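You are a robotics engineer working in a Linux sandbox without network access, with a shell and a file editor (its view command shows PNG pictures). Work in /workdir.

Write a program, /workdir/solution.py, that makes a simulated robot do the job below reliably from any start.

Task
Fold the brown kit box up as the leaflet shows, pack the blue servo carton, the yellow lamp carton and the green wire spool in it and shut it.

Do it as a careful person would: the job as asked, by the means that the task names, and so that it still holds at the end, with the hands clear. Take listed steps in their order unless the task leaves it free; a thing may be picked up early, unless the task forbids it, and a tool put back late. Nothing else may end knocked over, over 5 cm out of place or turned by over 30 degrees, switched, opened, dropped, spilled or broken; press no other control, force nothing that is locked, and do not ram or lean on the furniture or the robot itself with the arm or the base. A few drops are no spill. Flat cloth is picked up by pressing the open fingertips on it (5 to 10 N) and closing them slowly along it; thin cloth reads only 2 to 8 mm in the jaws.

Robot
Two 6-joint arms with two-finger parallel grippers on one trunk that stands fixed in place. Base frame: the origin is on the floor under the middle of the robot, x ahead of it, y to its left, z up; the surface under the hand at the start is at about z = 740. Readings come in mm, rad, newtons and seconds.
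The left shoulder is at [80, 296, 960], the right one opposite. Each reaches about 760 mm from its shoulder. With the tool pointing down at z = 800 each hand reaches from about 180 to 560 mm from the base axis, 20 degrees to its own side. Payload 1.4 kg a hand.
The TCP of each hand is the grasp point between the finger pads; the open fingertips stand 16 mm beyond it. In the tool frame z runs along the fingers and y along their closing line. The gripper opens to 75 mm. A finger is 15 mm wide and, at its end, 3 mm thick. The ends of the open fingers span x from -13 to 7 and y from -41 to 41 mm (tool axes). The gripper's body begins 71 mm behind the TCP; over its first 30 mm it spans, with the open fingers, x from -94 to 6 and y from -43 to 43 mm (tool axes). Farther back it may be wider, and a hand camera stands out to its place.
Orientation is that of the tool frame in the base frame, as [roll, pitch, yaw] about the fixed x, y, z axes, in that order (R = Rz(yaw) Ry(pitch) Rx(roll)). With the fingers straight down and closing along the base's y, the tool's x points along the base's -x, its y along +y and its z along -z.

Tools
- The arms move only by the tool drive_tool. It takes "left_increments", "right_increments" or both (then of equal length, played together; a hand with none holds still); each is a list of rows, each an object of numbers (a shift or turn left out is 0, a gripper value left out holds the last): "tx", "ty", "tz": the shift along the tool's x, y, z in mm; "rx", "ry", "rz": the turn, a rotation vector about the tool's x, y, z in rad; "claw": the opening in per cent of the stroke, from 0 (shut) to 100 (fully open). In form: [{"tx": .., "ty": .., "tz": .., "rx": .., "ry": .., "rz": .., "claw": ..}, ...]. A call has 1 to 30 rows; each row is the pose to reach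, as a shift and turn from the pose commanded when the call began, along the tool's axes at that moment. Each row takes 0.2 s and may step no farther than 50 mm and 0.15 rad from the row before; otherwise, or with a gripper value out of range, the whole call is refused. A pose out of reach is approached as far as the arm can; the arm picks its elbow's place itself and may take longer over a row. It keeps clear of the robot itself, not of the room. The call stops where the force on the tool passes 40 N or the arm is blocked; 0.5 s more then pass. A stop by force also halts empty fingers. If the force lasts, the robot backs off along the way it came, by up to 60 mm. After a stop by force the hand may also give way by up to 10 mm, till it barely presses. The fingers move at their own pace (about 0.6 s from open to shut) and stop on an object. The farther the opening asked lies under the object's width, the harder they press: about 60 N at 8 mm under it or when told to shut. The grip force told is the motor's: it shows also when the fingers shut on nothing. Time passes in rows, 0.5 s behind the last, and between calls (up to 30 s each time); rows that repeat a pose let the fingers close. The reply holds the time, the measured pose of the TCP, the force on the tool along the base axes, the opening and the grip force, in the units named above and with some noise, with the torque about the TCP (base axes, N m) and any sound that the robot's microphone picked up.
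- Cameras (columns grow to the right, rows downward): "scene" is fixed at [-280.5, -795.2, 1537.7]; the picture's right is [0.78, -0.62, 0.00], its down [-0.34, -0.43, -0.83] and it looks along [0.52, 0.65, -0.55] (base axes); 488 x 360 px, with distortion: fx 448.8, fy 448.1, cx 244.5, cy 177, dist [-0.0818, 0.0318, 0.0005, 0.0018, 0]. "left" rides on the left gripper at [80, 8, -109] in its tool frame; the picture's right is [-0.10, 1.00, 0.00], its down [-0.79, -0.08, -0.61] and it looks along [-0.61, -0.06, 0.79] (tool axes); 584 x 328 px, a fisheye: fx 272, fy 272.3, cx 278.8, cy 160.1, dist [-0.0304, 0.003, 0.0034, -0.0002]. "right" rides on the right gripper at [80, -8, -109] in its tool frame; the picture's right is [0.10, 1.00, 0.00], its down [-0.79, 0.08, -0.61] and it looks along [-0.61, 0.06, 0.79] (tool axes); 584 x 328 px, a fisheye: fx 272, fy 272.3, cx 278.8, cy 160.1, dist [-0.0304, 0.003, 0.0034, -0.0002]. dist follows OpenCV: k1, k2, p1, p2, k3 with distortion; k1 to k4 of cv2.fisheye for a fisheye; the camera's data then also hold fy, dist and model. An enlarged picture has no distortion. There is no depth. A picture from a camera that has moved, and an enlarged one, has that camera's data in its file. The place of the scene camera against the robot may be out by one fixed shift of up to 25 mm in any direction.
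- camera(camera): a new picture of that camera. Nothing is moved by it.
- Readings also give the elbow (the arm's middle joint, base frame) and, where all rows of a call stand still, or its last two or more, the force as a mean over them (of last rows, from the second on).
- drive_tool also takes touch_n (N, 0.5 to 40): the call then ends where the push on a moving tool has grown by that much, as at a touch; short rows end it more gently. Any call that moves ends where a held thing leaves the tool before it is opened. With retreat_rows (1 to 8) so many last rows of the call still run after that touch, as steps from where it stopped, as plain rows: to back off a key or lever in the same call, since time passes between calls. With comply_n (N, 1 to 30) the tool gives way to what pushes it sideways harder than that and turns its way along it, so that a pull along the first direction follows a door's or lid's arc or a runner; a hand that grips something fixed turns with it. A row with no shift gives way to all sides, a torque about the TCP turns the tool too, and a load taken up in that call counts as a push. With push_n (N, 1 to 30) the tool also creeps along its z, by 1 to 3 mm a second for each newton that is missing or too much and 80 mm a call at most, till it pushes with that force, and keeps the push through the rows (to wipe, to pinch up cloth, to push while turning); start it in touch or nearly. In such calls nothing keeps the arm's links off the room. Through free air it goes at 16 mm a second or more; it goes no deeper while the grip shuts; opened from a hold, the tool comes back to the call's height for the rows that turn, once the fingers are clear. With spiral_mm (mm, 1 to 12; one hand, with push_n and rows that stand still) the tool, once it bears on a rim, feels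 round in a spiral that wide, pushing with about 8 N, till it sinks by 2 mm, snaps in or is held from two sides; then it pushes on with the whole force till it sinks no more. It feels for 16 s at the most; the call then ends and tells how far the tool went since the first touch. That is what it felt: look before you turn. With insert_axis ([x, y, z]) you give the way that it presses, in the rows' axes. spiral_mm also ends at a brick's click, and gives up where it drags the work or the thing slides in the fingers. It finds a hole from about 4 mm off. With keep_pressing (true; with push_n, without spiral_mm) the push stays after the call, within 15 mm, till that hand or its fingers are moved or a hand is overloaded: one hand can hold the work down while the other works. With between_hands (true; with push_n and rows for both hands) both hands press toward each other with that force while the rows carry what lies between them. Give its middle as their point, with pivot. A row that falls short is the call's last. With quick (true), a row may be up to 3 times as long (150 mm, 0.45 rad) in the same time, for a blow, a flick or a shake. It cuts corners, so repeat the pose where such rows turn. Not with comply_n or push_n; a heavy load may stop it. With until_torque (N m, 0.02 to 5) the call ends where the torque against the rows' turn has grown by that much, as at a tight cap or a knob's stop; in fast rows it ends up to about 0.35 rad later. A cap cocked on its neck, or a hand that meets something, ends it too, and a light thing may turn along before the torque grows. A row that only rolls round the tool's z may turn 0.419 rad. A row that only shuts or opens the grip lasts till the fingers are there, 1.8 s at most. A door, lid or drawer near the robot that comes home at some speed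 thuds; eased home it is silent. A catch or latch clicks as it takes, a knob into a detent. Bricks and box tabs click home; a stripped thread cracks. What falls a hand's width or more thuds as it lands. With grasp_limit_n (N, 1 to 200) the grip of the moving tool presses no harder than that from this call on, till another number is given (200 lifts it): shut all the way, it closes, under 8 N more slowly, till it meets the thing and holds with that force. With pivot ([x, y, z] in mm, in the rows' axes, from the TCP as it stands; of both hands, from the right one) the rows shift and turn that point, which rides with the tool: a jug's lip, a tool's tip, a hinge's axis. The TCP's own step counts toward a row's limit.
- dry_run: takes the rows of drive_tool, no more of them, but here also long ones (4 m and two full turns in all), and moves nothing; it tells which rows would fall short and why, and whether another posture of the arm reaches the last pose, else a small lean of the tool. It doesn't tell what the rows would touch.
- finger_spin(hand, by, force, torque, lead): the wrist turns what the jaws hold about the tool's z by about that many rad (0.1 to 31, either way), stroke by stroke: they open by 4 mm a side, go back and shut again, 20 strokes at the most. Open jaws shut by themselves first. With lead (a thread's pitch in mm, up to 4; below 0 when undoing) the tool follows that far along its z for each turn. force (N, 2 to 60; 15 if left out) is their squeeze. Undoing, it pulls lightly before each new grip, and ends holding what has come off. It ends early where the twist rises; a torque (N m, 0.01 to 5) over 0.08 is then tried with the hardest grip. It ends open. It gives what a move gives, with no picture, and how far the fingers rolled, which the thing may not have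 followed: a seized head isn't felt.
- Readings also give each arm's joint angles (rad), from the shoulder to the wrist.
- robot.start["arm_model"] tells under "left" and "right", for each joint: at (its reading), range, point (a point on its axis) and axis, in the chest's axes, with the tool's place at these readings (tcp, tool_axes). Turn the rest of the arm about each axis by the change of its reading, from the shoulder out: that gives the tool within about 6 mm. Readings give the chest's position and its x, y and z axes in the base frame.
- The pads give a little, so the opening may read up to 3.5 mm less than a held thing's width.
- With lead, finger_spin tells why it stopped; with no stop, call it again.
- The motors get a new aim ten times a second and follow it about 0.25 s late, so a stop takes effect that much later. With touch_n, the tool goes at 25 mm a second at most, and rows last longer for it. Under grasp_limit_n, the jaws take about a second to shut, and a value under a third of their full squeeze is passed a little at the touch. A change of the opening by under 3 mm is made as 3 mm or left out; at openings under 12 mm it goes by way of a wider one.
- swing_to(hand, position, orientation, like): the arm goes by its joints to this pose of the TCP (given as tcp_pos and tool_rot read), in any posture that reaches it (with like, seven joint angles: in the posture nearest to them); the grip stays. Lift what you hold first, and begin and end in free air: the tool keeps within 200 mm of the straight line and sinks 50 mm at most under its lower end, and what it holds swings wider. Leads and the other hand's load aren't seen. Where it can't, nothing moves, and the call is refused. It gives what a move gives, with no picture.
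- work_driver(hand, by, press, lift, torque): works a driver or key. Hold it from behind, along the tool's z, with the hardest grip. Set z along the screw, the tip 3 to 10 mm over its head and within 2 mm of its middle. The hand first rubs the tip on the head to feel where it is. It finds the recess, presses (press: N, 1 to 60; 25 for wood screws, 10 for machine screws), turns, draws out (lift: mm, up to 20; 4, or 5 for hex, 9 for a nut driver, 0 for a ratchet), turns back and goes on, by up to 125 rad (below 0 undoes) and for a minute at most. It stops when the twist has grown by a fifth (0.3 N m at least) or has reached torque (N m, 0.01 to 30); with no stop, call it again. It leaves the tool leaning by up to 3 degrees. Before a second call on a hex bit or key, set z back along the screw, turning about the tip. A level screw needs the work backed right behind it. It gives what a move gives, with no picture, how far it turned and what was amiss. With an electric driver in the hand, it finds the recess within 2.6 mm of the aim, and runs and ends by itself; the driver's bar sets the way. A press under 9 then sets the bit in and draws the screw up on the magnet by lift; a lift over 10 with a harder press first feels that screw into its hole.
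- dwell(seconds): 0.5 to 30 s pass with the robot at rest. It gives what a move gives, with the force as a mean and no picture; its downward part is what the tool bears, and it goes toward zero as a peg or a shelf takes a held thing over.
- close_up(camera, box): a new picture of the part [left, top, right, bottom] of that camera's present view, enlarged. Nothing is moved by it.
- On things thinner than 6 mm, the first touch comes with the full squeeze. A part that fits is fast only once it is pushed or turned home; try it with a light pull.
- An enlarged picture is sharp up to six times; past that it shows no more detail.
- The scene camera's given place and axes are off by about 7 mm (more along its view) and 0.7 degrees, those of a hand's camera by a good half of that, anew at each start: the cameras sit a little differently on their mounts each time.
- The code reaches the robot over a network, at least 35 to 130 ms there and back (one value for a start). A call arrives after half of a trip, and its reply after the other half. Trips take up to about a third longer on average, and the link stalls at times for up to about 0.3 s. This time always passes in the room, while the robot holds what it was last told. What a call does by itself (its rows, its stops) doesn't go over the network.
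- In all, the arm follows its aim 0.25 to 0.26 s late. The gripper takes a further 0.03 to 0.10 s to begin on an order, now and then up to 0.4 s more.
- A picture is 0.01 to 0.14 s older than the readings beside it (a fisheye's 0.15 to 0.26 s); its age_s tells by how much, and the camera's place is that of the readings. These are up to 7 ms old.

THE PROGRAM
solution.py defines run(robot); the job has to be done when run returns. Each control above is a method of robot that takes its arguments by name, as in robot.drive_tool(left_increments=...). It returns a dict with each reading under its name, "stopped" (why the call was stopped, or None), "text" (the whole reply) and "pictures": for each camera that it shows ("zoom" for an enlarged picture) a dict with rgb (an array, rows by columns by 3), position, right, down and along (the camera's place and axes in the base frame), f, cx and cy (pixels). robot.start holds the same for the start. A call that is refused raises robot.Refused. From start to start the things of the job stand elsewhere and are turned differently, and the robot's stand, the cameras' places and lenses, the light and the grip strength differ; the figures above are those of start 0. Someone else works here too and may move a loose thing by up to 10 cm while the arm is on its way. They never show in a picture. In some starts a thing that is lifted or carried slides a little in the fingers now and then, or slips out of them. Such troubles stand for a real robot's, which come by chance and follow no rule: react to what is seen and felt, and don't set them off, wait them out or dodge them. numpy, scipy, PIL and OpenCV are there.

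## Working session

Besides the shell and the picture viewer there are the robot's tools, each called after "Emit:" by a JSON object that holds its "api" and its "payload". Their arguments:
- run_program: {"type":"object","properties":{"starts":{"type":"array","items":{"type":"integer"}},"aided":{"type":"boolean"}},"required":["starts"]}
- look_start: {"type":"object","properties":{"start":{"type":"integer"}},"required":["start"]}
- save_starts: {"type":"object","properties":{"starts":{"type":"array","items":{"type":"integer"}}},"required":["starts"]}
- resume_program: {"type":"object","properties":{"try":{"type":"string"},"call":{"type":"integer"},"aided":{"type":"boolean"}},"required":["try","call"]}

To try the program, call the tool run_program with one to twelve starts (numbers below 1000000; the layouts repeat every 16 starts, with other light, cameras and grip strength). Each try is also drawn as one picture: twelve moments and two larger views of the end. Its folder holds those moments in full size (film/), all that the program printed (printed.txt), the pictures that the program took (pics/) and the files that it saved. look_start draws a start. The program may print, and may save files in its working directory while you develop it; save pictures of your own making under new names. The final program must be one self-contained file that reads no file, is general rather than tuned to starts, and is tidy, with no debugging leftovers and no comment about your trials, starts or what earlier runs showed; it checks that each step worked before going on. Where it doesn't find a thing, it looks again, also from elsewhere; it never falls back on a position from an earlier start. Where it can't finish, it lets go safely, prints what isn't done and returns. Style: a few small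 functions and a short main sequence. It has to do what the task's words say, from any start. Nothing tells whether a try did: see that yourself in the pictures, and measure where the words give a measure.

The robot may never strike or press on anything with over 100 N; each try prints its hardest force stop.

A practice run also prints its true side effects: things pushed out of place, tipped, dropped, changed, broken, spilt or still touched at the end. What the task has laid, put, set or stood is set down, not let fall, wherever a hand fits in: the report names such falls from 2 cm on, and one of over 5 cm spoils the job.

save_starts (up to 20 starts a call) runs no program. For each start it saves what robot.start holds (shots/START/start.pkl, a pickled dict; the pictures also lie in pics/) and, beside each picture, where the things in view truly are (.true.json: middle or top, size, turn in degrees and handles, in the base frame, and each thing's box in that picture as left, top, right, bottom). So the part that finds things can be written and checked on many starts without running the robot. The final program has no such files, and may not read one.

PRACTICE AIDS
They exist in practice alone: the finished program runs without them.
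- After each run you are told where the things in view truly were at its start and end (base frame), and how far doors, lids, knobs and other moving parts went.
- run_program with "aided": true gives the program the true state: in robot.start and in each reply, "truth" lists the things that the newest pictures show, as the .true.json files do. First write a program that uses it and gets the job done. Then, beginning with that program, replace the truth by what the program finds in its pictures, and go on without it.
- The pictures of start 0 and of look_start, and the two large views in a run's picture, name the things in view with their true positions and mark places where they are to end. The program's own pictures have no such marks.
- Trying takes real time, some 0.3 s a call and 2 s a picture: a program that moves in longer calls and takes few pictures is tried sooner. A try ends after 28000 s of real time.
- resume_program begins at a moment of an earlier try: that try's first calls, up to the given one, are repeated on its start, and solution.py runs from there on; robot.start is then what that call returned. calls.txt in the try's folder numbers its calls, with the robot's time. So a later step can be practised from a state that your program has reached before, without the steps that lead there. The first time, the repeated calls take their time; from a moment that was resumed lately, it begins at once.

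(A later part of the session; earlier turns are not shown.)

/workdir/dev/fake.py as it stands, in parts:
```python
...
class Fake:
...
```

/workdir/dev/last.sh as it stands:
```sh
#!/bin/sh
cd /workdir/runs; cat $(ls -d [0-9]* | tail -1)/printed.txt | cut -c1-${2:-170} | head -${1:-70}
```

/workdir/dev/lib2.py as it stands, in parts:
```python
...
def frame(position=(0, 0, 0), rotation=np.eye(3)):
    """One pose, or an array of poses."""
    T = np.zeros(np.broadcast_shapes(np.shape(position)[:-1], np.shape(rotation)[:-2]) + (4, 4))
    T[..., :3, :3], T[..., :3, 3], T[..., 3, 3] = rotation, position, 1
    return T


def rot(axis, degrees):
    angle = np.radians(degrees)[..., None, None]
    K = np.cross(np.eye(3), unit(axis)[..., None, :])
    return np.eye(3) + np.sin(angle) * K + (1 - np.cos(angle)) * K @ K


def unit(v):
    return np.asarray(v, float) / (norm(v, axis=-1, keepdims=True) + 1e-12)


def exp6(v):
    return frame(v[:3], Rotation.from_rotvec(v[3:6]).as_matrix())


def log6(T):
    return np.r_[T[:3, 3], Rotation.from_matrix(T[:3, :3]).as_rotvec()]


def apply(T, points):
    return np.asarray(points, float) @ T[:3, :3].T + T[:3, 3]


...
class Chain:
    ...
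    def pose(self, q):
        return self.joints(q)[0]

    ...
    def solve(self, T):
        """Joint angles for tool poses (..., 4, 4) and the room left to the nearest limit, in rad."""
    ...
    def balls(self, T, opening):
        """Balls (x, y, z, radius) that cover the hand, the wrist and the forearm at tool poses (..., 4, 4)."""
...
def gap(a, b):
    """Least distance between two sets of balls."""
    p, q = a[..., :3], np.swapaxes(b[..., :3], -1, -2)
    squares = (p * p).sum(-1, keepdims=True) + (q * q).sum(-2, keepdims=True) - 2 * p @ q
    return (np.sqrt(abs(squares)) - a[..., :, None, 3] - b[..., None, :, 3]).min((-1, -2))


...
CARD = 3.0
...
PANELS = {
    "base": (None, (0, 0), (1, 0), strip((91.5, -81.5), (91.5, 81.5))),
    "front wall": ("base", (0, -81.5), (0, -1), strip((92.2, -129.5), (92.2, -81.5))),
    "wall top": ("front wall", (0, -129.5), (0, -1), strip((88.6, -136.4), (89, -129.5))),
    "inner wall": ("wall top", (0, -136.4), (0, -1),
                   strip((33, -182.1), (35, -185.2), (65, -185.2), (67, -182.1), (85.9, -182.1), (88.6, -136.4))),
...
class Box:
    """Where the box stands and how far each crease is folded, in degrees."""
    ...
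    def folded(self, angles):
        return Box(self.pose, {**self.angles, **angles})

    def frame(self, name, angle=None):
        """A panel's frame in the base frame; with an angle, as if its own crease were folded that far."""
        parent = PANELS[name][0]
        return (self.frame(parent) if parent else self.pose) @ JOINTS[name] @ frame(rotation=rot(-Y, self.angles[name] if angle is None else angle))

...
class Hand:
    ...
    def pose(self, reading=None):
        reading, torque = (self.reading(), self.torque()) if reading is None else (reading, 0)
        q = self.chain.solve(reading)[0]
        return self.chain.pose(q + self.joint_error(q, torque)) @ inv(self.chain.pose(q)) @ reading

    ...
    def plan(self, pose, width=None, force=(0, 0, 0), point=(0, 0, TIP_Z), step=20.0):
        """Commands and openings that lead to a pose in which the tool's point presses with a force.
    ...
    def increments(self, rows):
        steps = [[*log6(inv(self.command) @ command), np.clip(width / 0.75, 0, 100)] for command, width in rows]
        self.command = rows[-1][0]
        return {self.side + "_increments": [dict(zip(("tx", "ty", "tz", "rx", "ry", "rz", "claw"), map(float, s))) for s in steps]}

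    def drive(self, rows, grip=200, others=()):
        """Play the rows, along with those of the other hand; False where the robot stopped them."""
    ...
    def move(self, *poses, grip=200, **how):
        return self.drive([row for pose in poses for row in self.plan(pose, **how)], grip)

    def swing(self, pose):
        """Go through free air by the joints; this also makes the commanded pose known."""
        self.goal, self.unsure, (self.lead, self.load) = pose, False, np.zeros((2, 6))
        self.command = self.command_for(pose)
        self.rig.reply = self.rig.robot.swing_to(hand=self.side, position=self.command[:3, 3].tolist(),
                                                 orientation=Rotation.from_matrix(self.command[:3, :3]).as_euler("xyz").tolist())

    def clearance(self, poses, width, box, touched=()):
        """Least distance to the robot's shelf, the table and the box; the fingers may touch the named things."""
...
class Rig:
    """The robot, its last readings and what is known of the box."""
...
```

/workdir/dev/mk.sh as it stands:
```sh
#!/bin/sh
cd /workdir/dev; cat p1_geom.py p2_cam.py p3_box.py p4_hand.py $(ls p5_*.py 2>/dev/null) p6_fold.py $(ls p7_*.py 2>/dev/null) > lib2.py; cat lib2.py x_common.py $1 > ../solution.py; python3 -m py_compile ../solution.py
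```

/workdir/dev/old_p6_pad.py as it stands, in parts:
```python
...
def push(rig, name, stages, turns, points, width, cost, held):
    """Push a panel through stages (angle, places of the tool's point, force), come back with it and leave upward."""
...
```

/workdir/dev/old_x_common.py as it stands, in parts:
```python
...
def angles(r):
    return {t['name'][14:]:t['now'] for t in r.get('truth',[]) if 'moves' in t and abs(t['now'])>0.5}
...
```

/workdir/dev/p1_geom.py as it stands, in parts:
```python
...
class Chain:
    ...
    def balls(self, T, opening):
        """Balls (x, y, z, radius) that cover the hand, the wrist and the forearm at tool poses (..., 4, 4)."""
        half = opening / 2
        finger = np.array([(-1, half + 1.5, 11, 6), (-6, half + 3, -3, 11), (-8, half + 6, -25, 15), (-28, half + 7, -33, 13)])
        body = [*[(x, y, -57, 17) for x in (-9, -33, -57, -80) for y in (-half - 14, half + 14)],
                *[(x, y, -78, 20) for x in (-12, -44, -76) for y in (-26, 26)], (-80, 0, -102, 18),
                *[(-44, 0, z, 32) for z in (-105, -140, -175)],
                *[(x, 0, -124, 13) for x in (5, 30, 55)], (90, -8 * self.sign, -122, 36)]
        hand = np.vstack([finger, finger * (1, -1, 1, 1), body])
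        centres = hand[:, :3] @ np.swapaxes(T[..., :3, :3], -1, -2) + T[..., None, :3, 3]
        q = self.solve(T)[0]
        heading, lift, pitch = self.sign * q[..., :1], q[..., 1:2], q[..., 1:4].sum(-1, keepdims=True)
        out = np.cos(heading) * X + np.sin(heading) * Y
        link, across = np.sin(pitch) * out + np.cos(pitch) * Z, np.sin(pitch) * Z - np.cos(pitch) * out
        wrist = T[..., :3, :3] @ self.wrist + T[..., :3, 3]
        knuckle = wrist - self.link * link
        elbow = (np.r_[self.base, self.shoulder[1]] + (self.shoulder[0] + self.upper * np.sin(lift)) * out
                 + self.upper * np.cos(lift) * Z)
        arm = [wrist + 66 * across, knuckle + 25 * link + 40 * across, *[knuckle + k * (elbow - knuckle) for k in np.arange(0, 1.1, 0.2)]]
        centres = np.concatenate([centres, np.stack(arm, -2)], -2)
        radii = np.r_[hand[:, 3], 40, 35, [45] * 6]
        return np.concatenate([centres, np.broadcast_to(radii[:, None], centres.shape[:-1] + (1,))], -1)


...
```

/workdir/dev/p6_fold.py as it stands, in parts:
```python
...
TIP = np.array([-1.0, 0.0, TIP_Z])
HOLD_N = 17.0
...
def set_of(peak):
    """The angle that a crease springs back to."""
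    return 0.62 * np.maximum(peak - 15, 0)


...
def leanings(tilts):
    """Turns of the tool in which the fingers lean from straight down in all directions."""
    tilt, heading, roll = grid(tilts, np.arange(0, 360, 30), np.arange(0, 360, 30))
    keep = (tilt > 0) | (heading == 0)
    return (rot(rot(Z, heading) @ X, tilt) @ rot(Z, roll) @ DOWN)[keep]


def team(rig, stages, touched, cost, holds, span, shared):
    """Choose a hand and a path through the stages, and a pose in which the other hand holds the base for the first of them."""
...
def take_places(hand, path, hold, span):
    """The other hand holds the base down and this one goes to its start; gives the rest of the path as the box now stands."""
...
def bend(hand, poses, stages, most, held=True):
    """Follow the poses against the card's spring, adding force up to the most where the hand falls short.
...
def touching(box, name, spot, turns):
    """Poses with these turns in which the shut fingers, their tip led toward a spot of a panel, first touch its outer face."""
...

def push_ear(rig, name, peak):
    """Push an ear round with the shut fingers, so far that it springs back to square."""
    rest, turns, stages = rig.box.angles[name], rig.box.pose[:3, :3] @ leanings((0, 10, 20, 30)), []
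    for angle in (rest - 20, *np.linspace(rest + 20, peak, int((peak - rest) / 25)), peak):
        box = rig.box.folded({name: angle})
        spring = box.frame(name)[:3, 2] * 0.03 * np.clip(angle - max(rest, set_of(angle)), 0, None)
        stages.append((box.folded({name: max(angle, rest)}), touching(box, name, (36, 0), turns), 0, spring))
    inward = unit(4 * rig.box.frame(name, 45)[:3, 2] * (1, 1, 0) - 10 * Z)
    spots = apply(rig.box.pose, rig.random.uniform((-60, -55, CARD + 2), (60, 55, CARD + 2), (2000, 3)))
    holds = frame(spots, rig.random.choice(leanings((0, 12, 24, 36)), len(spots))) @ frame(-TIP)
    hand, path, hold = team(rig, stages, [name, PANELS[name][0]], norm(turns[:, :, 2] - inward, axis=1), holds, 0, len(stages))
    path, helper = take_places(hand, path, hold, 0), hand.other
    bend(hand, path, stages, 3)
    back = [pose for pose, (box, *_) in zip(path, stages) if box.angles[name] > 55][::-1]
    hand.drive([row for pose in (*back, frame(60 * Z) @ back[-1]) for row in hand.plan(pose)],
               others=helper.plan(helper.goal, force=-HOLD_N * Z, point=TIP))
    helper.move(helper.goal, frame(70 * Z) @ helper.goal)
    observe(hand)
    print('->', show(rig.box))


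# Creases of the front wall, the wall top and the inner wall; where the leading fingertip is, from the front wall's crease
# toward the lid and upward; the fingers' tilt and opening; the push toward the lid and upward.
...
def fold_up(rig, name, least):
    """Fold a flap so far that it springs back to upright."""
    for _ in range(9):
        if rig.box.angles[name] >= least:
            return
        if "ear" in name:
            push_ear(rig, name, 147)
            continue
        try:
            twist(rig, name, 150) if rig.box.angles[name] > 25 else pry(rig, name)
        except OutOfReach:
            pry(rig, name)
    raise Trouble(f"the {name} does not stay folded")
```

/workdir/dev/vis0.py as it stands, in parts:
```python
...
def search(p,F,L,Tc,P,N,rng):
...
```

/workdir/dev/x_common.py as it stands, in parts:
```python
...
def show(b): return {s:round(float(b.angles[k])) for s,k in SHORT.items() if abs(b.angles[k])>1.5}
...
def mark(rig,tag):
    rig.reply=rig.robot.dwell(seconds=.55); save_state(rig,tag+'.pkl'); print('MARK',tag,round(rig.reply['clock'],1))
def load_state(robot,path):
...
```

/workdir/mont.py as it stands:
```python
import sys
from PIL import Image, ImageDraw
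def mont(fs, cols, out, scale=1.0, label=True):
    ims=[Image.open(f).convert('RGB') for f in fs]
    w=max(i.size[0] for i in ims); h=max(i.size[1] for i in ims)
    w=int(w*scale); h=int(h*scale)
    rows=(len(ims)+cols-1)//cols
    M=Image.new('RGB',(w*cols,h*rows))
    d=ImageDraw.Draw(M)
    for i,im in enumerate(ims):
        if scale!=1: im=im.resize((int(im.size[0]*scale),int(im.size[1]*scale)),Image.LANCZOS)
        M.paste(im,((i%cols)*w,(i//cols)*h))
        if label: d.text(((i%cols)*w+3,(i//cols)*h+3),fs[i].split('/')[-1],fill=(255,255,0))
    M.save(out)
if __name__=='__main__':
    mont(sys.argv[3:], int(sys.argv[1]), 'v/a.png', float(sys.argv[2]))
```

```bash
cd /workdir/dev; cp p6_fold.py old_p6_block.py; python3 - <<'EOF'
s=open('p6_fold.py').read()
a=s.index('def push_ear'); b=s.index('# Creases of the front wall')
s=s[:a]+'''def push(rig, name, peak):
    """Push a side or an ear round with the shut fingers, so far that it springs back to square."""
    ear, rest, stages = "ear" in name, rig.box.angles[name], []
    turns = rig.box.pose[:3, :3] @ leanings((0, 10, 20, 30))
    spot = (36, -9 * np.sign(rig.box.frame(name)[2, 1])) if ear else (38, 0)
    for angle in (rest - 20, *np.linspace(rest + 20, peak, int((peak - rest) / 25) + 1), peak):
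        box, strain = rig.box.folded({name: angle}), np.clip(angle - max(rest, set_of(angle)), 0, None)
        spring = box.frame(name)[:3, 2] * (0.03 * strain if ear else 0.11 * strain + 0.5 * max(angle - 135, 0))
        stages.append((box.folded({name: max(angle, rest)}), touching(box, name, spot, turns), 0, spring))
    inward = unit((4 if ear else 2) * rig.box.frame(name, 45)[:3, 2] * (1, 1, 0) - 7 * Z)
    spots = apply(rig.box.pose, rig.random.uniform((-60, -55, CARD + 2), (60, 55, CARD + 2), (2000, 3)))
    holds = frame(spots, rig.random.choice(leanings((0, 12, 24, 36)), len(spots))) @ frame(-TIP)
    hand, path, hold = team(rig, stages, [name, PANELS[name][0]], 2 * norm(turns[:, :, 2] - inward, axis=1), holds, 0, len(stages))
    path, helper = take_places(hand, path, hold, 0), hand.other
    bend(hand, path, stages, 3 if ear else 6)
    back = [pose for pose, (box, *_) in zip(path, stages) if box.angles[name] > 60][::-1]
    hand.drive([row for pose in (*back, frame(60 * Z) @ back[-1]) for row in hand.plan(pose)],
               others=helper.plan(helper.goal, force=-HOLD_N * Z, point=TIP))
    helper.move(helper.goal, frame(70 * Z) @ helper.goal)
    observe(hand)
    print('->', show(rig.box))


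'''+s[b:]
s=s.replace('push_ear(rig, name, 147)','push(rig, name, 160)')
s=s.replace('return 0.62 * np.maximum(peak - 15, 0)','return 0.6 * np.maximum(peak - 13, 0)')
open('p6_fold.py','w').write(s)
EOF
cat > x16.py <<'EOF'
def main(robot):
    rig=load_state(robot,'033_start2/side2.pkl')
    push(rig,'right side',160); mark(rig,'over1')
    push(rig,'left side',165); mark(rig,'over2')
    push(rig,'right front ear',165); mark(rig,'ear1')
EOF
./mk.sh x16.py; cat > t6.py <<'EOF'
from fake import *
import time
globals().update({k:v for k,v in vars(S).items() if not k.startswith('__')})
S.observe=lambda h:None; S.trace=lambda *a:None
rb=Fake(2); rig=S.Rig(rb)
A={'right side':78,'left side':78}
for x,y,yaw in [(402,-156,207),(402,-100,190),(400,0,180),(450,-50,180),(350,-50,180),(400,-50,140),(450,50,160)]:
  for name in ('right side','left side','right front ear','left back ear'):
    rig.box=Box(frame((x,y,740),rot(Z,yaw)),A); t=time.time(); print((x,y,yaw),name)
    try:
        for h in rig.hands: h.swing(h.home)
        S.push(rig,name,162)
    except Trouble as e: print(e)
EOF
OMP_NUM_THREADS=1 python3 t6.py 2>&1 | grep -v "^->\|^hold" | cut -c1-150; ls ../runs/033_start2/
```

```text
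(402, -156, 207) right side
team -0.09
work left [[-0.98, -0.03, 0.17], [-0.17, 0.3, -0.94], [124.45, -4.77, 42.02]]
(402, -156, 207) left side
team 0.07
work right [[0.01, -0.99, 0.15], [-0.09, -0.15, -0.98], [-123.21, 1.42, 41.53]]
(402, -156, 207) right front ear
team 0.41
work left [[-0.52, -0.84, -0.17], [-0.17, 0.3, -0.94], [124.58, -112.01, 25.65]]
(402, -156, 207) left back ear
team -0.51
work right [[-0.01, 0.99, -0.15], [-0.09, -0.15, -0.98], [-128.33, 107.08, 24.83]]
(402, -100, 190) right side
team 0.1
work right [[-0.49, 0.87, 0.09], [-0.17, 0.0, -0.98], [125.75, 0.87, 42.18]]
(402, -100, 190) left side
team 0.1
work right [[0.01, -0.99, 0.15], [-0.09, -0.15, -0.98], [-123.21, 1.42, 41.53]]
(402, -100, 190) right front ear
team 0.56
work left [[-0.52, -0.84, -0.17], [-0.17, 0.3, -0.94], [124.58, -112.01, 25.65]]
(402, -100, 190) left back ear
team -0.02
work right [[0.01, -0.99, 0.15], [-0.09, -0.15, -0.98], [-122.57, 107.25, 26.35]]
(400, 0, 180) right side
team 0.46
work right [[-0.0, 1.0, 0.0], [-0.34, 0.0, -0.94], [123.97, 1.0, 44.47]]
(400, 0, 180) left side
team -0.44
work left [[0.97, 0.06, -0.25], [-0.25, 0.43, -0.87], [-127.16, -6.87, 34.53]]
(400, 0, 180) right front ear
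team -0.34
work left [[-0.5, -0.87, -0.0], [-0.15, 0.09, -0.98], [122.97, -109.16, 26.82]]
(400, 0, 180) left back ear
team 0.12
work right [[-0.5, 0.81, -0.3], [0.0, -0.34, -0.94], [-128.04, 110.78, 24.42]]
(450, -50, 180) right side
team 0.45
work left [[-0.81, -0.5, 0.3], [-0.34, 0.0, -0.94], [126.84, -0.5, 42.47]]
(450, -50, 180) left side
team -0.81
work right [[0.01, -0.99, 0.15], [-0.09, -0.15, -0.98], [-123.21, 1.42, 41.53]]
(450, -50, 180) right front ear
team 0.39
work left [[0.47, -0.81, -0.34], [-0.17, 0.3, -0.94], [124.28, -112.46, 25.75]]
(450, -50, 180) left back ear
team -0.19
work right [[-0.5, 0.81, -0.3], [0.0, -0.34, -0.94], [-128.04, 110.78, 24.42]]
(350, -50, 180) right side
team 0.19
work right [[-0.01, 1.0, -0.09], [-0.15, -0.09, -0.98], [123.51, 2.39, 43.48]]
(350, -50, 180) left side
team -0.12
work right [[0.84, 0.45, -0.3], [-0.17, -0.3, -0.94], [-127.0, 5.19, 36.63]]
(350, -50, 180) right front ear
team -0.03
work left [[-0.0, -1.0, -0.0], [-0.17, 0.0, -0.98], [121.58, -108.75, 27.3]]
(350, -50, 180) left back ear
team 0.71
work right [[-0.06, -0.9, 0.43], [0.25, -0.43, -0.87], [-121.13, 114.42, 26.2]]
(400, -50, 140) right side
team 0.76
work left [[0.01, 1.0, 0.09], [-0.15, 0.09, -0.98], [123.3, -0.39, 43.79]]
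(400, -50, 140) left side
team 0.45
work right [[1.0, 0.01, 0.09], [0.09, -0.15, -0.98], [-124.19, 2.41, 41.97]]
(400, -50, 140) right front ear
team 0.75
work left [[0.53, 0.81, 0.25], [-0.25, 0.43, -0.87], [134.79, -109.61, 23.22]]
(400, -50, 140) left back ear
team 0.73
work right [[0.81, 0.53, 0.25], [0.43, -0.25, -0.87], [-121.19, 113.67, 26.44]]
(450, 50, 160) right side
team 0.45
work left [[0.5, 0.86, 0.09], [-0.09, 0.15, -0.98], [134.68, -1.55, 36.35]]
(450, 50, 160) left side
team -0.63
work right [[-0.87, 0.43, -0.25], [0.0, -0.5, -0.87], [-145.59, 8.43, 26.66]]
(450, 50, 160) right front ear
team 0.66
work left [[0.53, 0.81, 0.25], [-0.25, 0.43, -0.87], [134.79, -109.61, 23.22]]
(450, 50, 160) left back ear
team 0.56
work right [[0.43, -0.75, 0.5], [0.25, -0.43, -0.87], [-124.0, 113.32, 25.55]]
calls.txt
ear1.pkl
end.pkl
film
film.png
log.pkl
pics
printed.txt
side1.pkl
side2.pkl
solution.py
```

Emit:
{"api": "resume_program", "payload": {"try": "033_start2", "call": 143, "aided": true}}

```text
start 2: the program ran to its end; ended at 281 s after 8 calls; force stops 0; side effects: kit box is still touched; picture: runs/040_start2/film.png
truly, at the start (base frame, mm): brown kit box middle [414.0, -106.0, 741.0], turned -162.0 degrees; blue servo carton middle [397.0, 198.0, 751.0], turned -97.0 degrees; brown kit box inside top [414.0, -108.0, 743.0], turned -162.0 degrees; yellow lamp carton middle [583.0, 174.0, 750.0], turned 151.0 degrees; green wire spool middle [484.0, 276.0, 751.0], turned 77.0 degrees; brown kit box right front ear middle [271.0, -38.0, 741.0], turned to -0.0 degrees (shut 90.0, open 0.0); brown kit box right side middle [303.0, -141.0, 741.0], turned to 0.0 degrees (shut 90.0, open 0.0); brown kit box front wall middle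 [382.0, -5.0, 741.0], turned to -0.0 degrees (shut 90.0, open 0.0); brown kit box wall top middle [374.0, 21.0, 741.0], turned to -0.0 degrees (shut 90.0, open 0.0); brown kit box inner wall middle [366.0, 47.0, 741.0], turned to 0.0 degrees (shut 90.0, open 0.0); brown kit box right back ear middle [335.0, -241.0, 741.0], turned to 0.0 degrees (shut 90.0, open 0.0); brown kit box back wall middle [446.0, -207.0, 741.0], turned to -0.0 degrees (shut 90.0, open 0.0); brown kit box left front ear middle [492.0, 31.0, 741.0], turned to -0.0 degrees (shut 90.0, open 0.0); brown kit box left side middle [524.0, -71.0, 741.0], turned to 0.0 degrees (shut 90.0, open 0.0); brown kit box right lid wing middle [376.0, -338.0, 741.0], turned to 0.0 degrees (shut 90.0, open 0.0); brown kit box left back ear middle [556.0, -172.0, 741.0], turned to 0.0 degrees (shut 90.0, open 0.0)
truly, at the end (base frame, mm): brown kit box middle [382.0, -139.0, 741.0], turned -159.0 degrees; blue servo carton middle [397.0, 198.0, 751.0], turned -97.0 degrees; brown kit box inside top [382.0, -140.0, 743.0], turned -159.0 degrees; yellow lamp carton middle [583.0, 174.0, 750.0], turned 151.0 degrees; green wire spool middle [484.0, 276.0, 751.0], turned 77.0 degrees; brown kit box back wall middle [420.0, -237.0, 741.0], turned to 0.1 degrees (shut 90.0, open 0.0); brown kit box right side middle [291.0, -174.0, 765.0], turned to 76.2 degrees (shut 90.0, open 0.0); brown kit box right front ear middle [252.0, -74.0, 765.0], turned to -0.7 degrees (shut 90.0, open 0.0); brown kit box left back ear middle [510.0, -202.0, 765.0], turned to -0.9 degrees (shut 90.0, open 0.0); brown kit box right back ear middle [329.0, -272.0, 765.0], turned to -0.8 degrees (shut 90.0, open 0.0); brown kit box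 left side middle [472.0, -104.0, 765.0], turned to 77.8 degrees (shut 90.0, open 0.0); brown kit box lid middle [456.0, -331.0, 741.0], turned to -0.1 degrees (shut 90.0, open 0.0); brown kit box front wall middle [343.0, -40.0, 742.0], turned to 0.3 degrees (shut 90.0, open 0.0); brown kit box wall top middle [334.0, -15.0, 742.0], turned to 0.1 degrees (shut 90.0, open 0.0); brown kit box left lid wing middle [556.0, -296.0, 742.0], turned to 0.2 degrees (shut 90.0, open 0.0); brown kit box right lid wing middle [359.0, -372.0, 742.0], turned to 0.2 degrees (shut 90.0, open 0.0)
truly, parts that move: brown kit box right front ear turns from 90 (shut) to 0 (open) degrees: -0 at the start, -5.9 to 0.1 on the way, -0.7 at the end; brown kit box right side turns from 90 (shut) to 0 (open) degrees: 0 at the start, 0 to 140.8 on the way, 76.2 at the end; brown kit box front wall turns from 90 (shut) to 0 (open) degrees: -0 at the start, -0 to 0.9 on the way, 0.3 at the end; brown kit box wall top turns from 90 (shut) to 0 (open) degrees: -0 at the start, -0 to 0.1 on the way, 0.1 at the end; brown kit box inner wall turns from 90 (shut) to 0 (open) degrees: 0 at the start, 0 to 0.1 on the way, 0 at the end; brown kit box right back ear turns from 90 (shut) to 0 (open) degrees: 0 at the start, -5.9 to 0 on the way, -0.8 at the end; brown kit box back wall turns from 90 (shut) to 0 (open) degrees: -0 at the start, -1.6 to 0.3 on the way, 0.1 at the end; brown kit box left front ear turns from 90 (shut) to 0 (open) degrees: -0 at the start, -6 to 1.4 on the way, -0.8 at the end
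team -0.18
hold right [ 3.1 52.   2.3] [0.12, -0.58, -0.81]
  SAYS 277.9 left hand out of reach, approached as far as the arm can: row 17 (row 17: the arm would meet the other arm; short by 32.0 mm and 0.087 rad)
  SAYS 278.7 left hand out of reach, approached as far as the arm can: row 1 (row 1: the arm would meet the other arm; short by 8.0 mm and 0.017 rad)
  SAYS 279.5 left hand out of reach, approached as far as the arm can: row 1 (row 1: the arm would meet the other arm; short by 10.0 mm and 0.035 rad)
TROUBLE the left arm is blocked
MARK end 280.7
```

```bash
cd /workdir/dev; ./last.sh 70 170
```

```text
team -0.18
hold right [ 3.1 52.   2.3] [0.12, -0.58, -0.81]
  SAYS 277.9 left hand out of reach, approached as far as the arm can: row 17 (row 17: the arm would meet the other arm; short by 32.0 mm and 0.087 rad)
  SAYS 278.7 left hand out of reach, approached as far as the arm can: row 1 (row 1: the arm would meet the other arm; short by 8.0 mm and 0.017 rad)
  SAYS 279.5 left hand out of reach, approached as far as the arm can: row 1 (row 1: the arm would meet the other arm; short by 10.0 mm and 0.035 rad)
TROUBLE the left arm is blocked
MARK end 280.7
```

```bash
cd /workdir/dev; tail -12 ../runs/040_start2/calls.txt | cut -c1-200; cat > t10.py <<'EOF'
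from fake import *
globals().update({k:v for k,v in vars(S).items() if not k.startswith('__')})
import sys
class R:
    def dwell(s,seconds): return {}
rig=load_state(R(),sys.argv[1]+'/end.pkl')
L,Rr=rig.hands
a,b=L.chain.balls(L.goal,L.width),Rr.chain.balls(Rr.goal,Rr.width)
d=norm(a[:,None,:3]-b[None,:,:3],axis=-1)-a[:,None,3]-b[None,:,3]
print(L.goal,Rr.goal,L.chain.solve(L.goal),Rr.chain.solve(Rr.goal),sep='\n')
for k in np.argsort(d.ravel())[:8]:
    i,j=divmod(k,len(b)); print(d[i,j].round(),i,apply(inv(L.goal),a[i,:3]).round(),a[i,3],j,apply(inv(Rr.goal),b[j,:3]).round(),b[j,3])
EOF
python3 t10.py 040_start2; ls ../runs/040_start2/film; cd ..; python3 mont.py 1 2 $(ls runs/040_start2/film/* | tail -1)
```

```text
140 259.3 s drive_tool
141 260.4 s dwell
142 260.5 s camera
143 261.7 s dwell
144 262.8 s dwell
145 270.4 s drive_tool
146 271.6 s drive_tool
147 273.2 s drive_tool
148 277.9 s drive_tool
149 278.7 s drive_tool
150 279.5 s drive_tool
151 280.7 s dwell
[[   0.1    1.     0.3  263. ]
 [   1.    -0.1   -0.2 -158.5]
 [  -0.1    0.3   -0.9  831.4]
 [   0.     0.     0.     1. ]]
[[  -0.1   -1.    -0.3  394.5]
 [  -0.9   -0.1    0.5 -202.1]
 [  -0.5    0.3   -0.8  756. ]
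 [   0.     0.     0.     1. ]]
(array([ 1.3,  0.9,  1.1,  0.9,  1.8, -0.5]), np.float64(0.28486647541225896))
(array([ 0.1,  0.8,  1.7,  0.9,  1. , -1.5]), np.float64(0.5388787487086089))
45.0 31 [ -75.   27. -214.] 35.0 37 [-125.  237. -311.] 45.0
45.0 30 [-103.   29. -166.] 40.0 36 [-117.  190. -294.] 45.0
46.0 31 [ -75.   27. -214.] 35.0 36 [-117.  190. -294.] 45.0
53.0 30 [-103.   29. -166.] 40.0 35 [-109.  143. -278.] 45.0
56.0 30 [-103.   29. -166.] 40.0 37 [-125.  237. -311.] 45.0
60.0 32 [ -37.   14. -239.] 45.0 37 [-125.  237. -311.] 45.0
65.0 31 [ -75.   27. -214.] 35.0 35 [-109.  143. -278.] 45.0
66.0 32 [ -37.   14. -239.] 45.0 36 [-117.  190. -294.] 45.0
00_42s.png
01_63s.png
02_79s.png
03_97s.png
04_112s.png
05_128s.png
06_159s.png
07_180s.png
08_207s.png
09_233s.png
10_259s.png
11_281s.png
```

View /workdir/runs/040_start2/film.png

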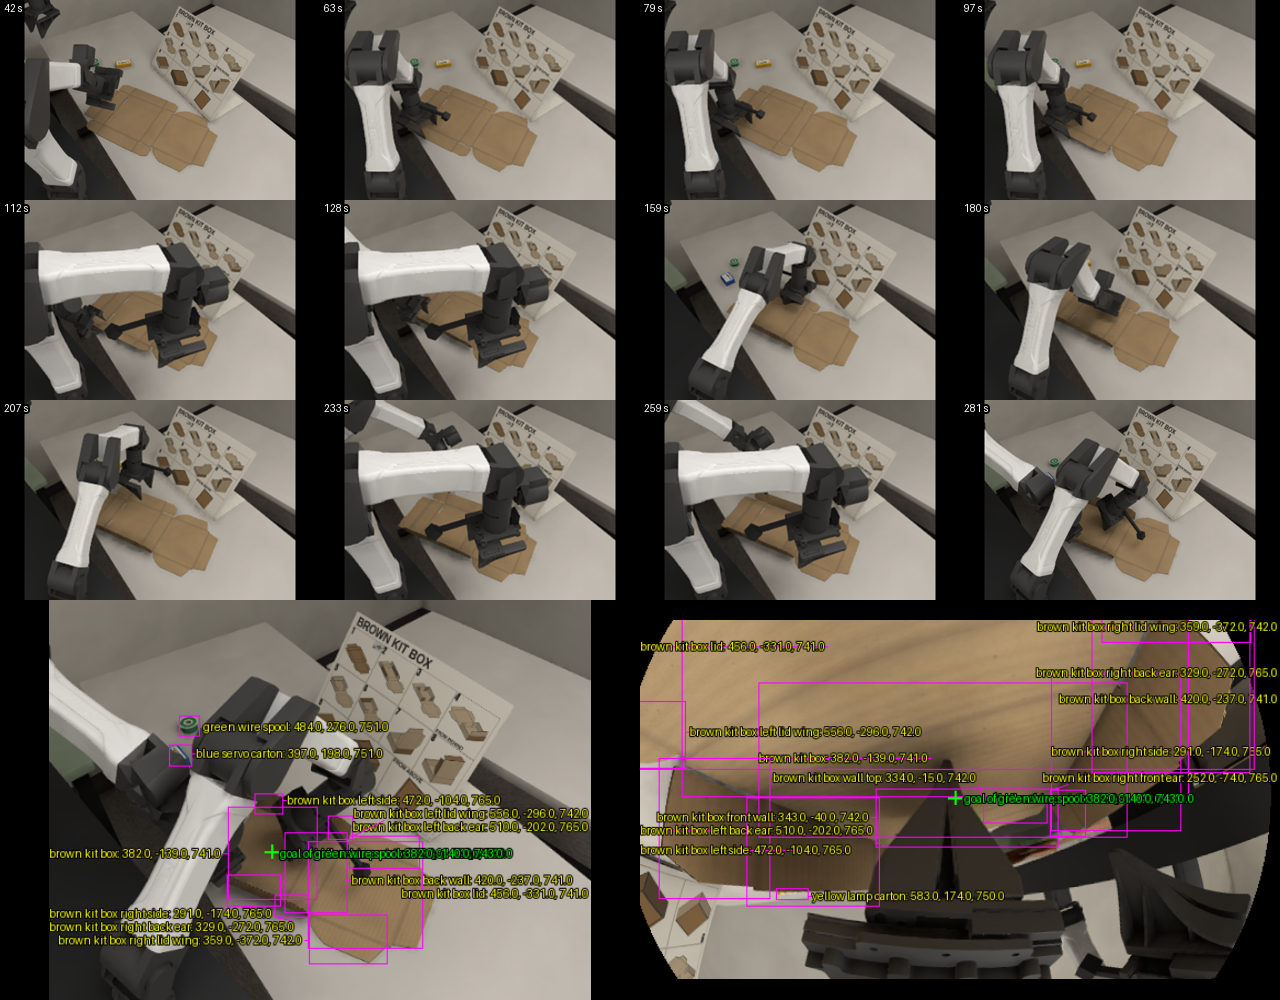

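```bash
cd /workdir/dev; cat > x17.py <<'EOF'
def main(robot):
    rig=Rig(robot); rig.box=Box(frame((2000,0,740))); R=np.random.default_rng(1); out=[]
    for h in rig.hands: h.swing(h.home)
    turns=leanings((0,12,24,36,48))
    def draw(h,c,s):
        while 1:
            T=frame(c+R.normal(0,1,3)*s,R.choice(turns)); q,room=h.chain.solve(T)
            if room>.2 and q[2]<2.5 and h.clearance(T,0,rig.box)>15: return T
    while len(out)<700:
        a=rig.hands[len(out)%2]; b=a.other
        A=draw(a,np.array([400,-40,800]),(70,110,10)); B=draw(b,A[:3,3]+(0,0,30),(70,70,25))
        wa,wb=R.choice((0,0,75)),R.choice((0,40,75))
        B0=frame(unit(b.home[:3,3]-B[:3,3]+R.normal(0,120,3))*200)@B
        ba=a.chain.balls(A,wa)
        if b.chain.solve(B0)[1]<.15 or b.clearance(B0,0,rig.box)<15 or gap(b.chain.balls(B0,wb),ba)<60 or gap(b.chain.balls(B,wb),ba)>40: continue
        def way(h,T,n): return list(h.chain.pose(np.linspace(h.chain.solve(h.command)[0],h.chain.solve(T)[0],n+1)[1:-1]))+[T]
        ra=way(a,A,4)+[A]*26; rb=[b.command]*4+way(b,B0,4)+[B0@exp6(log6(inv(B0)@B)*k/22) for k in range(1,23)]
        call={}
        for h,rows,w in ((a,ra,wa),(b,rb,wb)):
            c=h.command; call.update(h.increments([(r,w) for r in rows])); h.command=c
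        try: t=robot.dry_run(**call)['text']
        except robot.Refused as e: t='REFUSED '+str(e)
        out.append(dict(a=a.side,A=A,wa=wa,rb=rb,wb=wb,text=t))
        if len(out)<3: print(t)
    pickle.dump((out,robot.start['arm_model']),open('dry.pkl','wb'))
EOF
./mk.sh x17.py
```

```text
(no output)
```

Emit:
{"api": "run_program", "payload": {"starts": [2]}}

```text
start 2: the program ran to its end; ended at 122 s after 702 calls; force stops 0; side effects: none; picture: runs/041_start2/film.png
truly, at the start (base frame, mm): brown kit box middle [414.0, -106.0, 741.0], turned -162.0 degrees; blue servo carton middle [397.0, 198.0, 751.0], turned -97.0 degrees; brown kit box inside top [414.0, -108.0, 743.0], turned -162.0 degrees; yellow lamp carton middle [583.0, 174.0, 750.0], turned 151.0 degrees; green wire spool middle [484.0, 276.0, 751.0], turned 77.0 degrees; brown kit box right front ear middle [271.0, -38.0, 741.0], turned to -0.0 degrees (shut 90.0, open 0.0); brown kit box right side middle [303.0, -141.0, 741.0], turned to 0.0 degrees (shut 90.0, open 0.0); brown kit box front wall middle [382.0, -5.0, 741.0], turned to -0.0 degrees (shut 90.0, open 0.0); brown kit box wall top middle [374.0, 21.0, 741.0], turned to -0.0 degrees (shut 90.0, open 0.0); brown kit box inner wall middle [366.0, 47.0, 741.0], turned to 0.0 degrees (shut 90.0, open 0.0); brown kit box right back ear middle [335.0, -241.0, 741.0], turned to 0.0 degrees (shut 90.0, open 0.0); brown kit box back wall middle [446.0, -207.0, 741.0], turned to -0.0 degrees (shut 90.0, open 0.0); brown kit box left front ear middle [492.0, 31.0, 741.0], turned to -0.0 degrees (shut 90.0, open 0.0); brown kit box left side middle [524.0, -71.0, 741.0], turned to 0.0 degrees (shut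 90.0, open 0.0); brown kit box right lid wing middle [376.0, -338.0, 741.0], turned to 0.0 degrees (shut 90.0, open 0.0); brown kit box left back ear middle [556.0, -172.0, 741.0], turned to 0.0 degrees (shut 90.0, open 0.0)
truly, at the end (base frame, mm): brown kit box middle [414.0, -106.0, 741.0], turned -162.0 degrees; blue servo carton middle [397.0, 198.0, 751.0], turned -97.0 degrees; brown kit box inside top [414.0, -108.0, 743.0], turned -162.0 degrees; yellow lamp carton middle [583.0, 174.0, 750.0], turned 151.0 degrees; green wire spool middle [484.0, 276.0, 751.0], turned 77.0 degrees; brown kit box right lid wing middle [376.0, -338.0, 741.0], turned to 0.0 degrees (shut 90.0, open 0.0); brown kit box right back ear middle [335.0, -241.0, 741.0], turned to 0.0 degrees (shut 90.0, open 0.0); brown kit box lid middle [476.0, -303.0, 741.0], turned to 0.0 degrees (shut 90.0, open 0.0); brown kit box lid flap middle [505.0, -394.0, 741.0], turned to 0.0 degrees (shut 90.0, open 0.0); brown kit box right side middle [303.0, -141.0, 741.0], turned to 0.0 degrees (shut 90.0, open 0.0); brown kit box back wall middle [446.0, -207.0, 741.0], turned to -0.0 degrees (shut 90.0, open 0.0); brown kit box left lid wing middle [577.0, -274.0, 741.0], turned to 0.0 degrees (shut 90.0, open 0.0); brown kit box right front ear middle [271.0, -38.0, 741.0], turned to -0.0 degrees (shut 90.0, open 0.0)
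truly, parts that move: brown kit box right front ear turns from 90 (shut) to 0 (open) degrees: -0 at the start, -0 to -0 on the way, -0 at the end; brown kit box right side turns from 90 (shut) to 0 (open) degrees: 0 at the start, 0 to 0 on the way, 0 at the end; brown kit box front wall turns from 90 (shut) to 0 (open) degrees: -0 at the start, -0 to -0 on the way, -0 at the end; brown kit box wall top turns from 90 (shut) to 0 (open) degrees: -0 at the start, -0 to -0 on the way, -0 at the end; brown kit box inner wall turns from 90 (shut) to 0 (open) degrees: 0 at the start, 0 to 0 on the way, 0 at the end; brown kit box right back ear turns from 90 (shut) to 0 (open) degrees: 0 at the start, 0 to 0 on the way, 0 at the end; brown kit box back wall turns from 90 (shut) to 0 (open) degrees: -0 at the start, -0 to -0 on the way, -0 at the end; brown kit box left front ear turns from 90 (shut) to 0 (open) degrees: -0 at the start, -0 to -0 on the way, -0 at the end
every row is in reach
every row is in reach
```

```bash
cd /workdir/dev; python3 - <<'EOF'
import pickle,re,collections
out,_=pickle.load(open('../runs/041_start2/dry.pkl','rb'))
for o in out[2:8]: print(o['text'][:700],'\n')
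c=collections.Counter(re.sub(r'[\d.]+','N',m) for o in out for m in set(re.findall(r'row \d+: ([^;]*);',o['text'])))
print(c)
EOF
```

```text
every row is in reach 

left hand would fall short: row 20, 21, 22, 23, 24, 25, 26, 27, 28, 29, 30 (row 20: the arm would meet the other arm; short by 10.0 mm and 0.0 rad; another posture of the arm reaches the last pose) 

right hand would fall short: row 25, 26, 27, 28, 29, 30 (row 25: the arm would meet the other arm; short by 7.0 mm and 0.0 rad; another posture of the arm reaches the last pose) 

left hand would fall short: row 26, 27, 28, 29, 30 (row 26: the arm would meet the other arm; short by 9.0 mm and 0.0 rad; another posture of the arm reaches the last pose) 

right hand would fall short: row 17, 18, 19, 20, 21, 22, 23, 24, 25, 26, 27, 28, 29, 30 (row 17: the arm would meet the other arm; short by 9.0 mm and 0.0 rad; another posture of the arm reaches the last pose) 

every row is in reach 

Counter({'the arm would meet the other arm': 331, "the arm would meet the robot's body": 1})
```

```bash
cd /workdir/dev; cat > an13.py <<'EOF'
from fake import *
import re
globals().update({k:v for k,v in vars(S).items() if not k.startswith('__')})
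out,_=pickle.load(open('../runs/041_start2/dry.pkl','rb'))
rig=S.Rig(Fake(2)); H={h.side:h for h in rig.hands}
D=[]
for o in out:
    a=H[o['a']]; b=a.other; m=re.search(r'(\w+) hand would fall short: row (\d+).*?: the arm would meet the other arm; short by ([\d.]+)',o['text'])
    if m and (int(m[2])<9 or m[1]!=b.side): continue
    if not m and 'every row' not in o['text']: continue
    k=int(m[2])-1 if m else 30
    D.append((a,b,o['A'],o['wa'],np.array(o['rb'][7:k]),o['rb'][k] if m else None,o['wb']))
if __name__=='__main__':
  print(len(D),sum(d[5] is not None for d in D))
  hit=[];free=[]
  for a,b,A,wa,F,B,wb in D:
    ba=a.chain.balls(A,wa)
    if B is not None:
        bb=b.chain.balls(B,wb); d=norm(ba[:,None,:3]-bb[None,:,:3],axis=-1)-ba[:,None,3]-bb[None,:,3]; i,j=divmod(d.argmin(),len(bb)); hit.append((d.min(),*sorted((i,j))))
    free.append(gap(b.chain.balls(F,wb),ba).min())
  hit=np.array(hit); print(np.percentile(hit[:,0],[0,5,25,50,75,90,95,99,100])); print(np.percentile(free,[0,1,5,25,50]))
  print(hit[np.argsort(-hit[:,0])][:40].round().tolist())
EOF
OMP_NUM_THREADS=1 python3 an13.py
```

```text
699 331
[-46.1 -35.4 -21.9 -12.7  -4.3   3.1  11.6  23.   27.3]
[-61.6 -47.7 -37.9 -21.2  -6.4]
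[[27.0, 21.0, 32.0], [27.0, 21.0, 30.0], [24.0, 30.0, 33.0], [23.0, 15.0, 32.0], [22.0, 16.0, 30.0], [19.0, 16.0, 30.0], [18.0, 14.0, 30.0], [17.0, 14.0, 25.0], [16.0, 20.0, 30.0], [15.0, 15.0, 30.0], [15.0, 15.0, 30.0], [15.0, 21.0, 30.0], [15.0, 15.0, 30.0], [14.0, 1.0, 16.0], [14.0, 21.0, 31.0], [12.0, 32.0, 37.0], [12.0, 14.0, 30.0], [12.0, 30.0, 31.0], [11.0, 15.0, 30.0], [11.0, 8.0, 30.0], [9.0, 1.0, 21.0], [9.0, 21.0, 30.0], [9.0, 12.0, 30.0], [8.0, 12.0, 25.0], [8.0, 5.0, 22.0], [8.0, 15.0, 31.0], [7.0, 20.0, 30.0], [7.0, 17.0, 30.0], [6.0, 18.0, 30.0], [6.0, 20.0, 30.0], [6.0, 9.0, 30.0], [4.0, 14.0, 33.0], [3.0, 13.0, 29.0], [3.0, 14.0, 32.0], [3.0, 21.0, 30.0], [3.0, 8.0, 30.0], [3.0, 14.0, 32.0], [3.0, 30.0, 32.0], [3.0, 30.0, 31.0], [3.0, 15.0, 30.0]]
```

```bash
cd /workdir/dev; cat > an14.py <<'EOF'
from an13 import *
np.set_printoptions(precision=0,suppress=True,linewidth=200)
def frames(c,T):
    q=c.solve(T)[0]; head=np.degrees(c.sign*q[0]); base=frame((*c.base,c.shoulder[1]),rot(Z,head))@frame(c.shoulder[0]*X)
    up=base@frame(rotation=rot(Y,np.degrees(q[1]))); fore=up@frame(c.upper*Z,rot(Y,np.degrees(q[2]+c.bend))); kn=fore@frame(c.lower*Z,rot(Y,np.degrees(q[3]-c.bend)))
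    return np.array([up,fore,kn,T])
class R:
    def dwell(s,seconds): return {}
r2=load_state(R(),'040_start2/end.pkl')
c=rig.hands[0].chain; print(c.upper,c.lower,c.link,c.bend,c.wrist,c.shoulder)
# link, x,y,z,r, y-sign mode (1: times half width add)
B=[(0,0,0,z,40,0) for z in (60,120,180,240)]+[(1,-30,0,20,45,0),(1,-35,0,80,40,0),(1,-20,0,140,35,0),(1,-10,0,200,35,0),(1,0,0,250,35,0),(2,-40,0,25,35,0),(2,-66,0,70,40,0),(2,-10,0,60,35,0)]
B+=[(3,-44,0,z,32,0) for z in (-105,-140,-175)]+[(3,x,0,-124,13,0) for x in (5,30,55)]+[(3,90,0,-122,36,0),(3,-80,0,-102,18,0)]
B+=[(3,x,26,-78,20,1) for x in (-12,-44,-76)]+[(3,x,14,-57,17,2) for x in (-9,-33,-57,-80)]+[(3,-1,1.5,11,6,2),(3,-6,3,-3,11,2),(3,-8,6,-25,15,2),(3,-28,7,-33,13,2)]
B=np.array(B,float); P=B[:,1:5].copy(); P0=P.copy()
idx=np.r_[np.arange(len(B)),np.nonzero(B[:,5])[0]]; sg=np.r_[np.ones(len(B)),-np.ones((B[:,5]>0).sum())]; link=B[idx,0].astype(int); wide=(B[idx,5]==2)
samples=[]
for a,b,A,wa,F,Bp,wb in D:
    fa=frames(a.chain,A)
    if Bp is not None: samples+=[(fa,wa,frames(b.chain,Bp),wb,1,1)]
    g=gap(b.chain.balls(F,wb),a.chain.balls(A,wa))
    for k in {len(F)-1,g.argmin()}: samples+=[(fa,wa,frames(b.chain,F[k]),wb,-1,1)]
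L,Rr=r2.hands; samples+=[(frames(L.chain,L.goal),0,frames(Rr.chain,Rr.goal),0,1,5)]
FA,WA,FB,WB,Yl,Wt=map(np.array,zip(*samples))
def pos(F,W):
    p=np.broadcast_to(P[idx,:3],(len(F),len(idx),3)).copy(); p[...,1]=(p[...,1]+wide*W[:,None]/2)*sg
    T=F[:,link]; return np.einsum('nkij,nkj->nki',T[...,:3,:3],p)+T[...,:3,3],T
m=np.zeros_like(P); v=np.zeros_like(P)
for it in range(700):
    (pa,Ta),(pb,Tb)=pos(FA,WA),pos(FB,WB); r=P[idx,3]
    d=np.sqrt(np.maximum((pa**2).sum(-1)[:,:,None]+(pb**2).sum(-1)[:,None]-2*pa@pb.transpose(0,2,1),0))-r[:,None]-r[None]
    k=d.reshape(len(d),-1).argmin(1); i,j=divmod(k,len(idx)); n=np.arange(len(d)); g=d[n,i,j]
    e=np.where(Yl>0,3*np.clip(g+1,0,8),np.clip(g-1,-8,0))*Wt
    if it%100==0 or it==699: print(it,'hit',np.percentile(g[Yl>0],[5,50,90,99,100]),'free',np.percentile(g[Yl<0],[0,1,5,20]),g[-1])
    u=unit(pa[n,i]-pb[n,j]); G=np.zeros_like(P)
    for ii,T,s in ((i,Ta,1),(j,Tb,-1)):
        loc=s*np.einsum('nij,ni->nj',T[n,ii,:3,:3],u); loc[:,1]*=sg[ii]*(B[idx[ii],5]>0)
        np.add.at(G,idx[ii],np.c_[loc,-np.ones(len(n))]*e[:,None])
    G+=.25*(P-P0); m=.8*m+.2*G; v=.98*v+.02*G*G; P-=.25*m/np.sqrt(v/(1-.98**(it+1))+4)
cnt=np.bincount(np.r_[idx[i[Yl>0]],idx[j[Yl>0]]],minlength=len(B))
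for b,p,c in zip(B,P,cnt): print(b,p,c)
print('040:',B[idx[i[-1]]],B[idx[j[-1]]])
EOF
OMP_NUM_THREADS=1 python3 an14.py
```

```text
263.9980685786383 252.1741511902398 74.01003424696228 -0.24020072499978493 [ -44.   -0. -166.] [ 20. 960.]
0 hit [-37. -12.   9.  24.  35.] free [-65. -48. -39. -26.] 4.828749064491674
100 hit [-14.  -5.   3.  18.  28.] free [-22. -15.  -8.  -3.] -0.9725438385452065
200 hit [-14.  -4.   2.   8.  17.] free [-28. -11.  -5.  -1.] -0.7003954657608134
300 hit [-13.  -4.   2.   6.  18.] free [-19. -10.  -5.  -0.] -1.3912474970691022
400 hit [-13.  -4.   2.   7.  18.] free [-20. -10.  -4.  -0.] -1.7507948155920943
500 hit [-12.  -4.   2.   7.  18.] free [-20. -10.  -4.  -0.] -1.973831867318232
600 hit [-13.  -4.   1.   8.  18.] free [-20. -10.  -4.  -0.] -1.8639690120080488
699 hit [-13.  -4.   1.   8.  18.] free [-20. -10.  -4.  -0.] -1.8684156201015867
[ 0.  0.  0. 60. 40.  0.] [ 0.  0. 60. 40.] 0
[  0.   0.   0. 120.  40.   0.] [  0.   0. 120.  40.] 0
[  0.   0.   0. 180.  40.   0.] [  1.   0. 181.  42.] 2
[  0.   0.   0. 240.  40.   0.] [  0.   0. 240.  40.] 0
[  1. -30.   0.  20.  45.   0.] [-30.   0.  20.  45.] 0
[  1. -35.   0.  80.  40.   0.] [-35.   0.  81.  47.] 2
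[  1. -20.   0. 140.  35.   0.] [-40.   0. 154.  36.] 4
[  1. -10.   0. 200.  35.   0.] [  7.   0. 225.  41.] 18
[  1.   0.   0. 250.  35.   0.] [  1.   0. 257.  48.] 74
[  2. -40.   0.  25.  35.   0.] [-65.   0.  31.  25.] 25
[  2. -66.   0.  70.  40.   0.] [-71.   0.  76.  33.] 262
[  2. -10.   0.  60.  35.   0.] [-26.   0.  61.  29.] 11
[   3.  -44.    0. -105.   32.    0.] [ -54.    0. -114.   10.] 2
[   3.  -44.    0. -140.   32.    0.] [ -45.    0. -146.   29.] 41
[   3.  -44.    0. -175.   32.    0.] [ -61.    0. -193.   28.] 18
[   3.    5.    0. -124.   13.    0.] [   5.    0. -132.    5.] 3
[   3.   30.    0. -124.   13.    0.] [  31.    0. -126.    4.] 3
[   3.   55.    0. -124.   13.    0.] [  53.    0. -125.    1.] 2
[   3.   90.    0. -122.   36.    0.] [  87.    0. -118.    9.] 29
[   3.  -80.    0. -102.   18.    0.] [ -87.    0. -100.    7.] 10
[  3. -12.  26. -78.  20.   1.] [ -3.  59. -60.   6.] 15
[  3. -44.  26. -78.  20.   1.] [-57.  52. -83.   4.] 3
[  3. -76.  26. -78.  20.   1.] [-88.  26. -64.   7.] 20
[  3.  -9.  14. -57.  17.   2.] [  6.  34. -47.   4.] 14
[  3. -33.  14. -57.  17.   2.] [-34.   4. -55.   3.] 3
[  3. -57.  14. -57.  17.   2.] [-50.  10. -61.   2.] 3
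[  3. -80.  14. -57.  17.   2.] [-88.  43. -43.   4.] 79
[ 3. -1.  2. 11.  6.  2.] [8. 8. 4. 4.] 6
[ 3. -6.  3. -3. 11.  2.] [-22.  15.   3.   5.] 11
[  3.  -8.   6. -25.  15.   2.] [-11.   9. -26.   1.] 0
[  3. -28.   7. -33.  13.   2.] [-18.  10. -40.   2.] 4
040: [  2. -40.   0.  25.  35.   0.] [  0.   0.   0. 180.  40.   0.]
```

```bash
cd /workdir/dev; python3 - <<'EOF'
s=open('p1_geom.py').read()
old=s[s.index("        elbow = (np.r_[self.base"):s.index("        return np.concatenate([centres, np.broadcast_to(radii")]
new='''        shoulder = np.r_[self.base, self.shoulder[1]] + self.shoulder[0] * out
        elbow = shoulder + self.upper * (np.sin(lift) * out + np.cos(lift) * Z)
        arm = [wrist + 70 * across, knuckle + 25 * link + 55 * across, *np.linspace(knuckle, elbow, 6), *np.linspace(elbow, shoulder, 6)[1:4]]
        centres = np.concatenate([centres, np.stack(arm, -2)], -2)
        radii = np.r_[hand[:, 3], 42, 35, [47] * 9]
'''
s=s.replace(old,new).replace("*[(x, y, -78, 20) for x in (-12, -44, -76) for y in (-26, 26)]","*[(x, y, -78, 20) for x in (-12, -44, -79) for y in (-30, 30)]")
open('p1_geom.py','w').write(s)
EOF
./mk.sh x16.py; OMP_NUM_THREADS=1 python3 an13.py | head -3; python3 t10.py 040_start2 | tail -8 | head -2
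```

```text
699 331
[-46.1 -36.1 -26.2 -17.8  -9.3   1.    7.   17.3  20.5]
[-61.6 -46.8 -38.1 -23.3 -10.5]
-8.0 30 [-107.   31. -166.] 42.0 39 [ -74.  289. -235.] 47.0
-7.0 31 [ -89.   34. -214.] 35.0 39 [ -74.  289. -235.] 47.0
```

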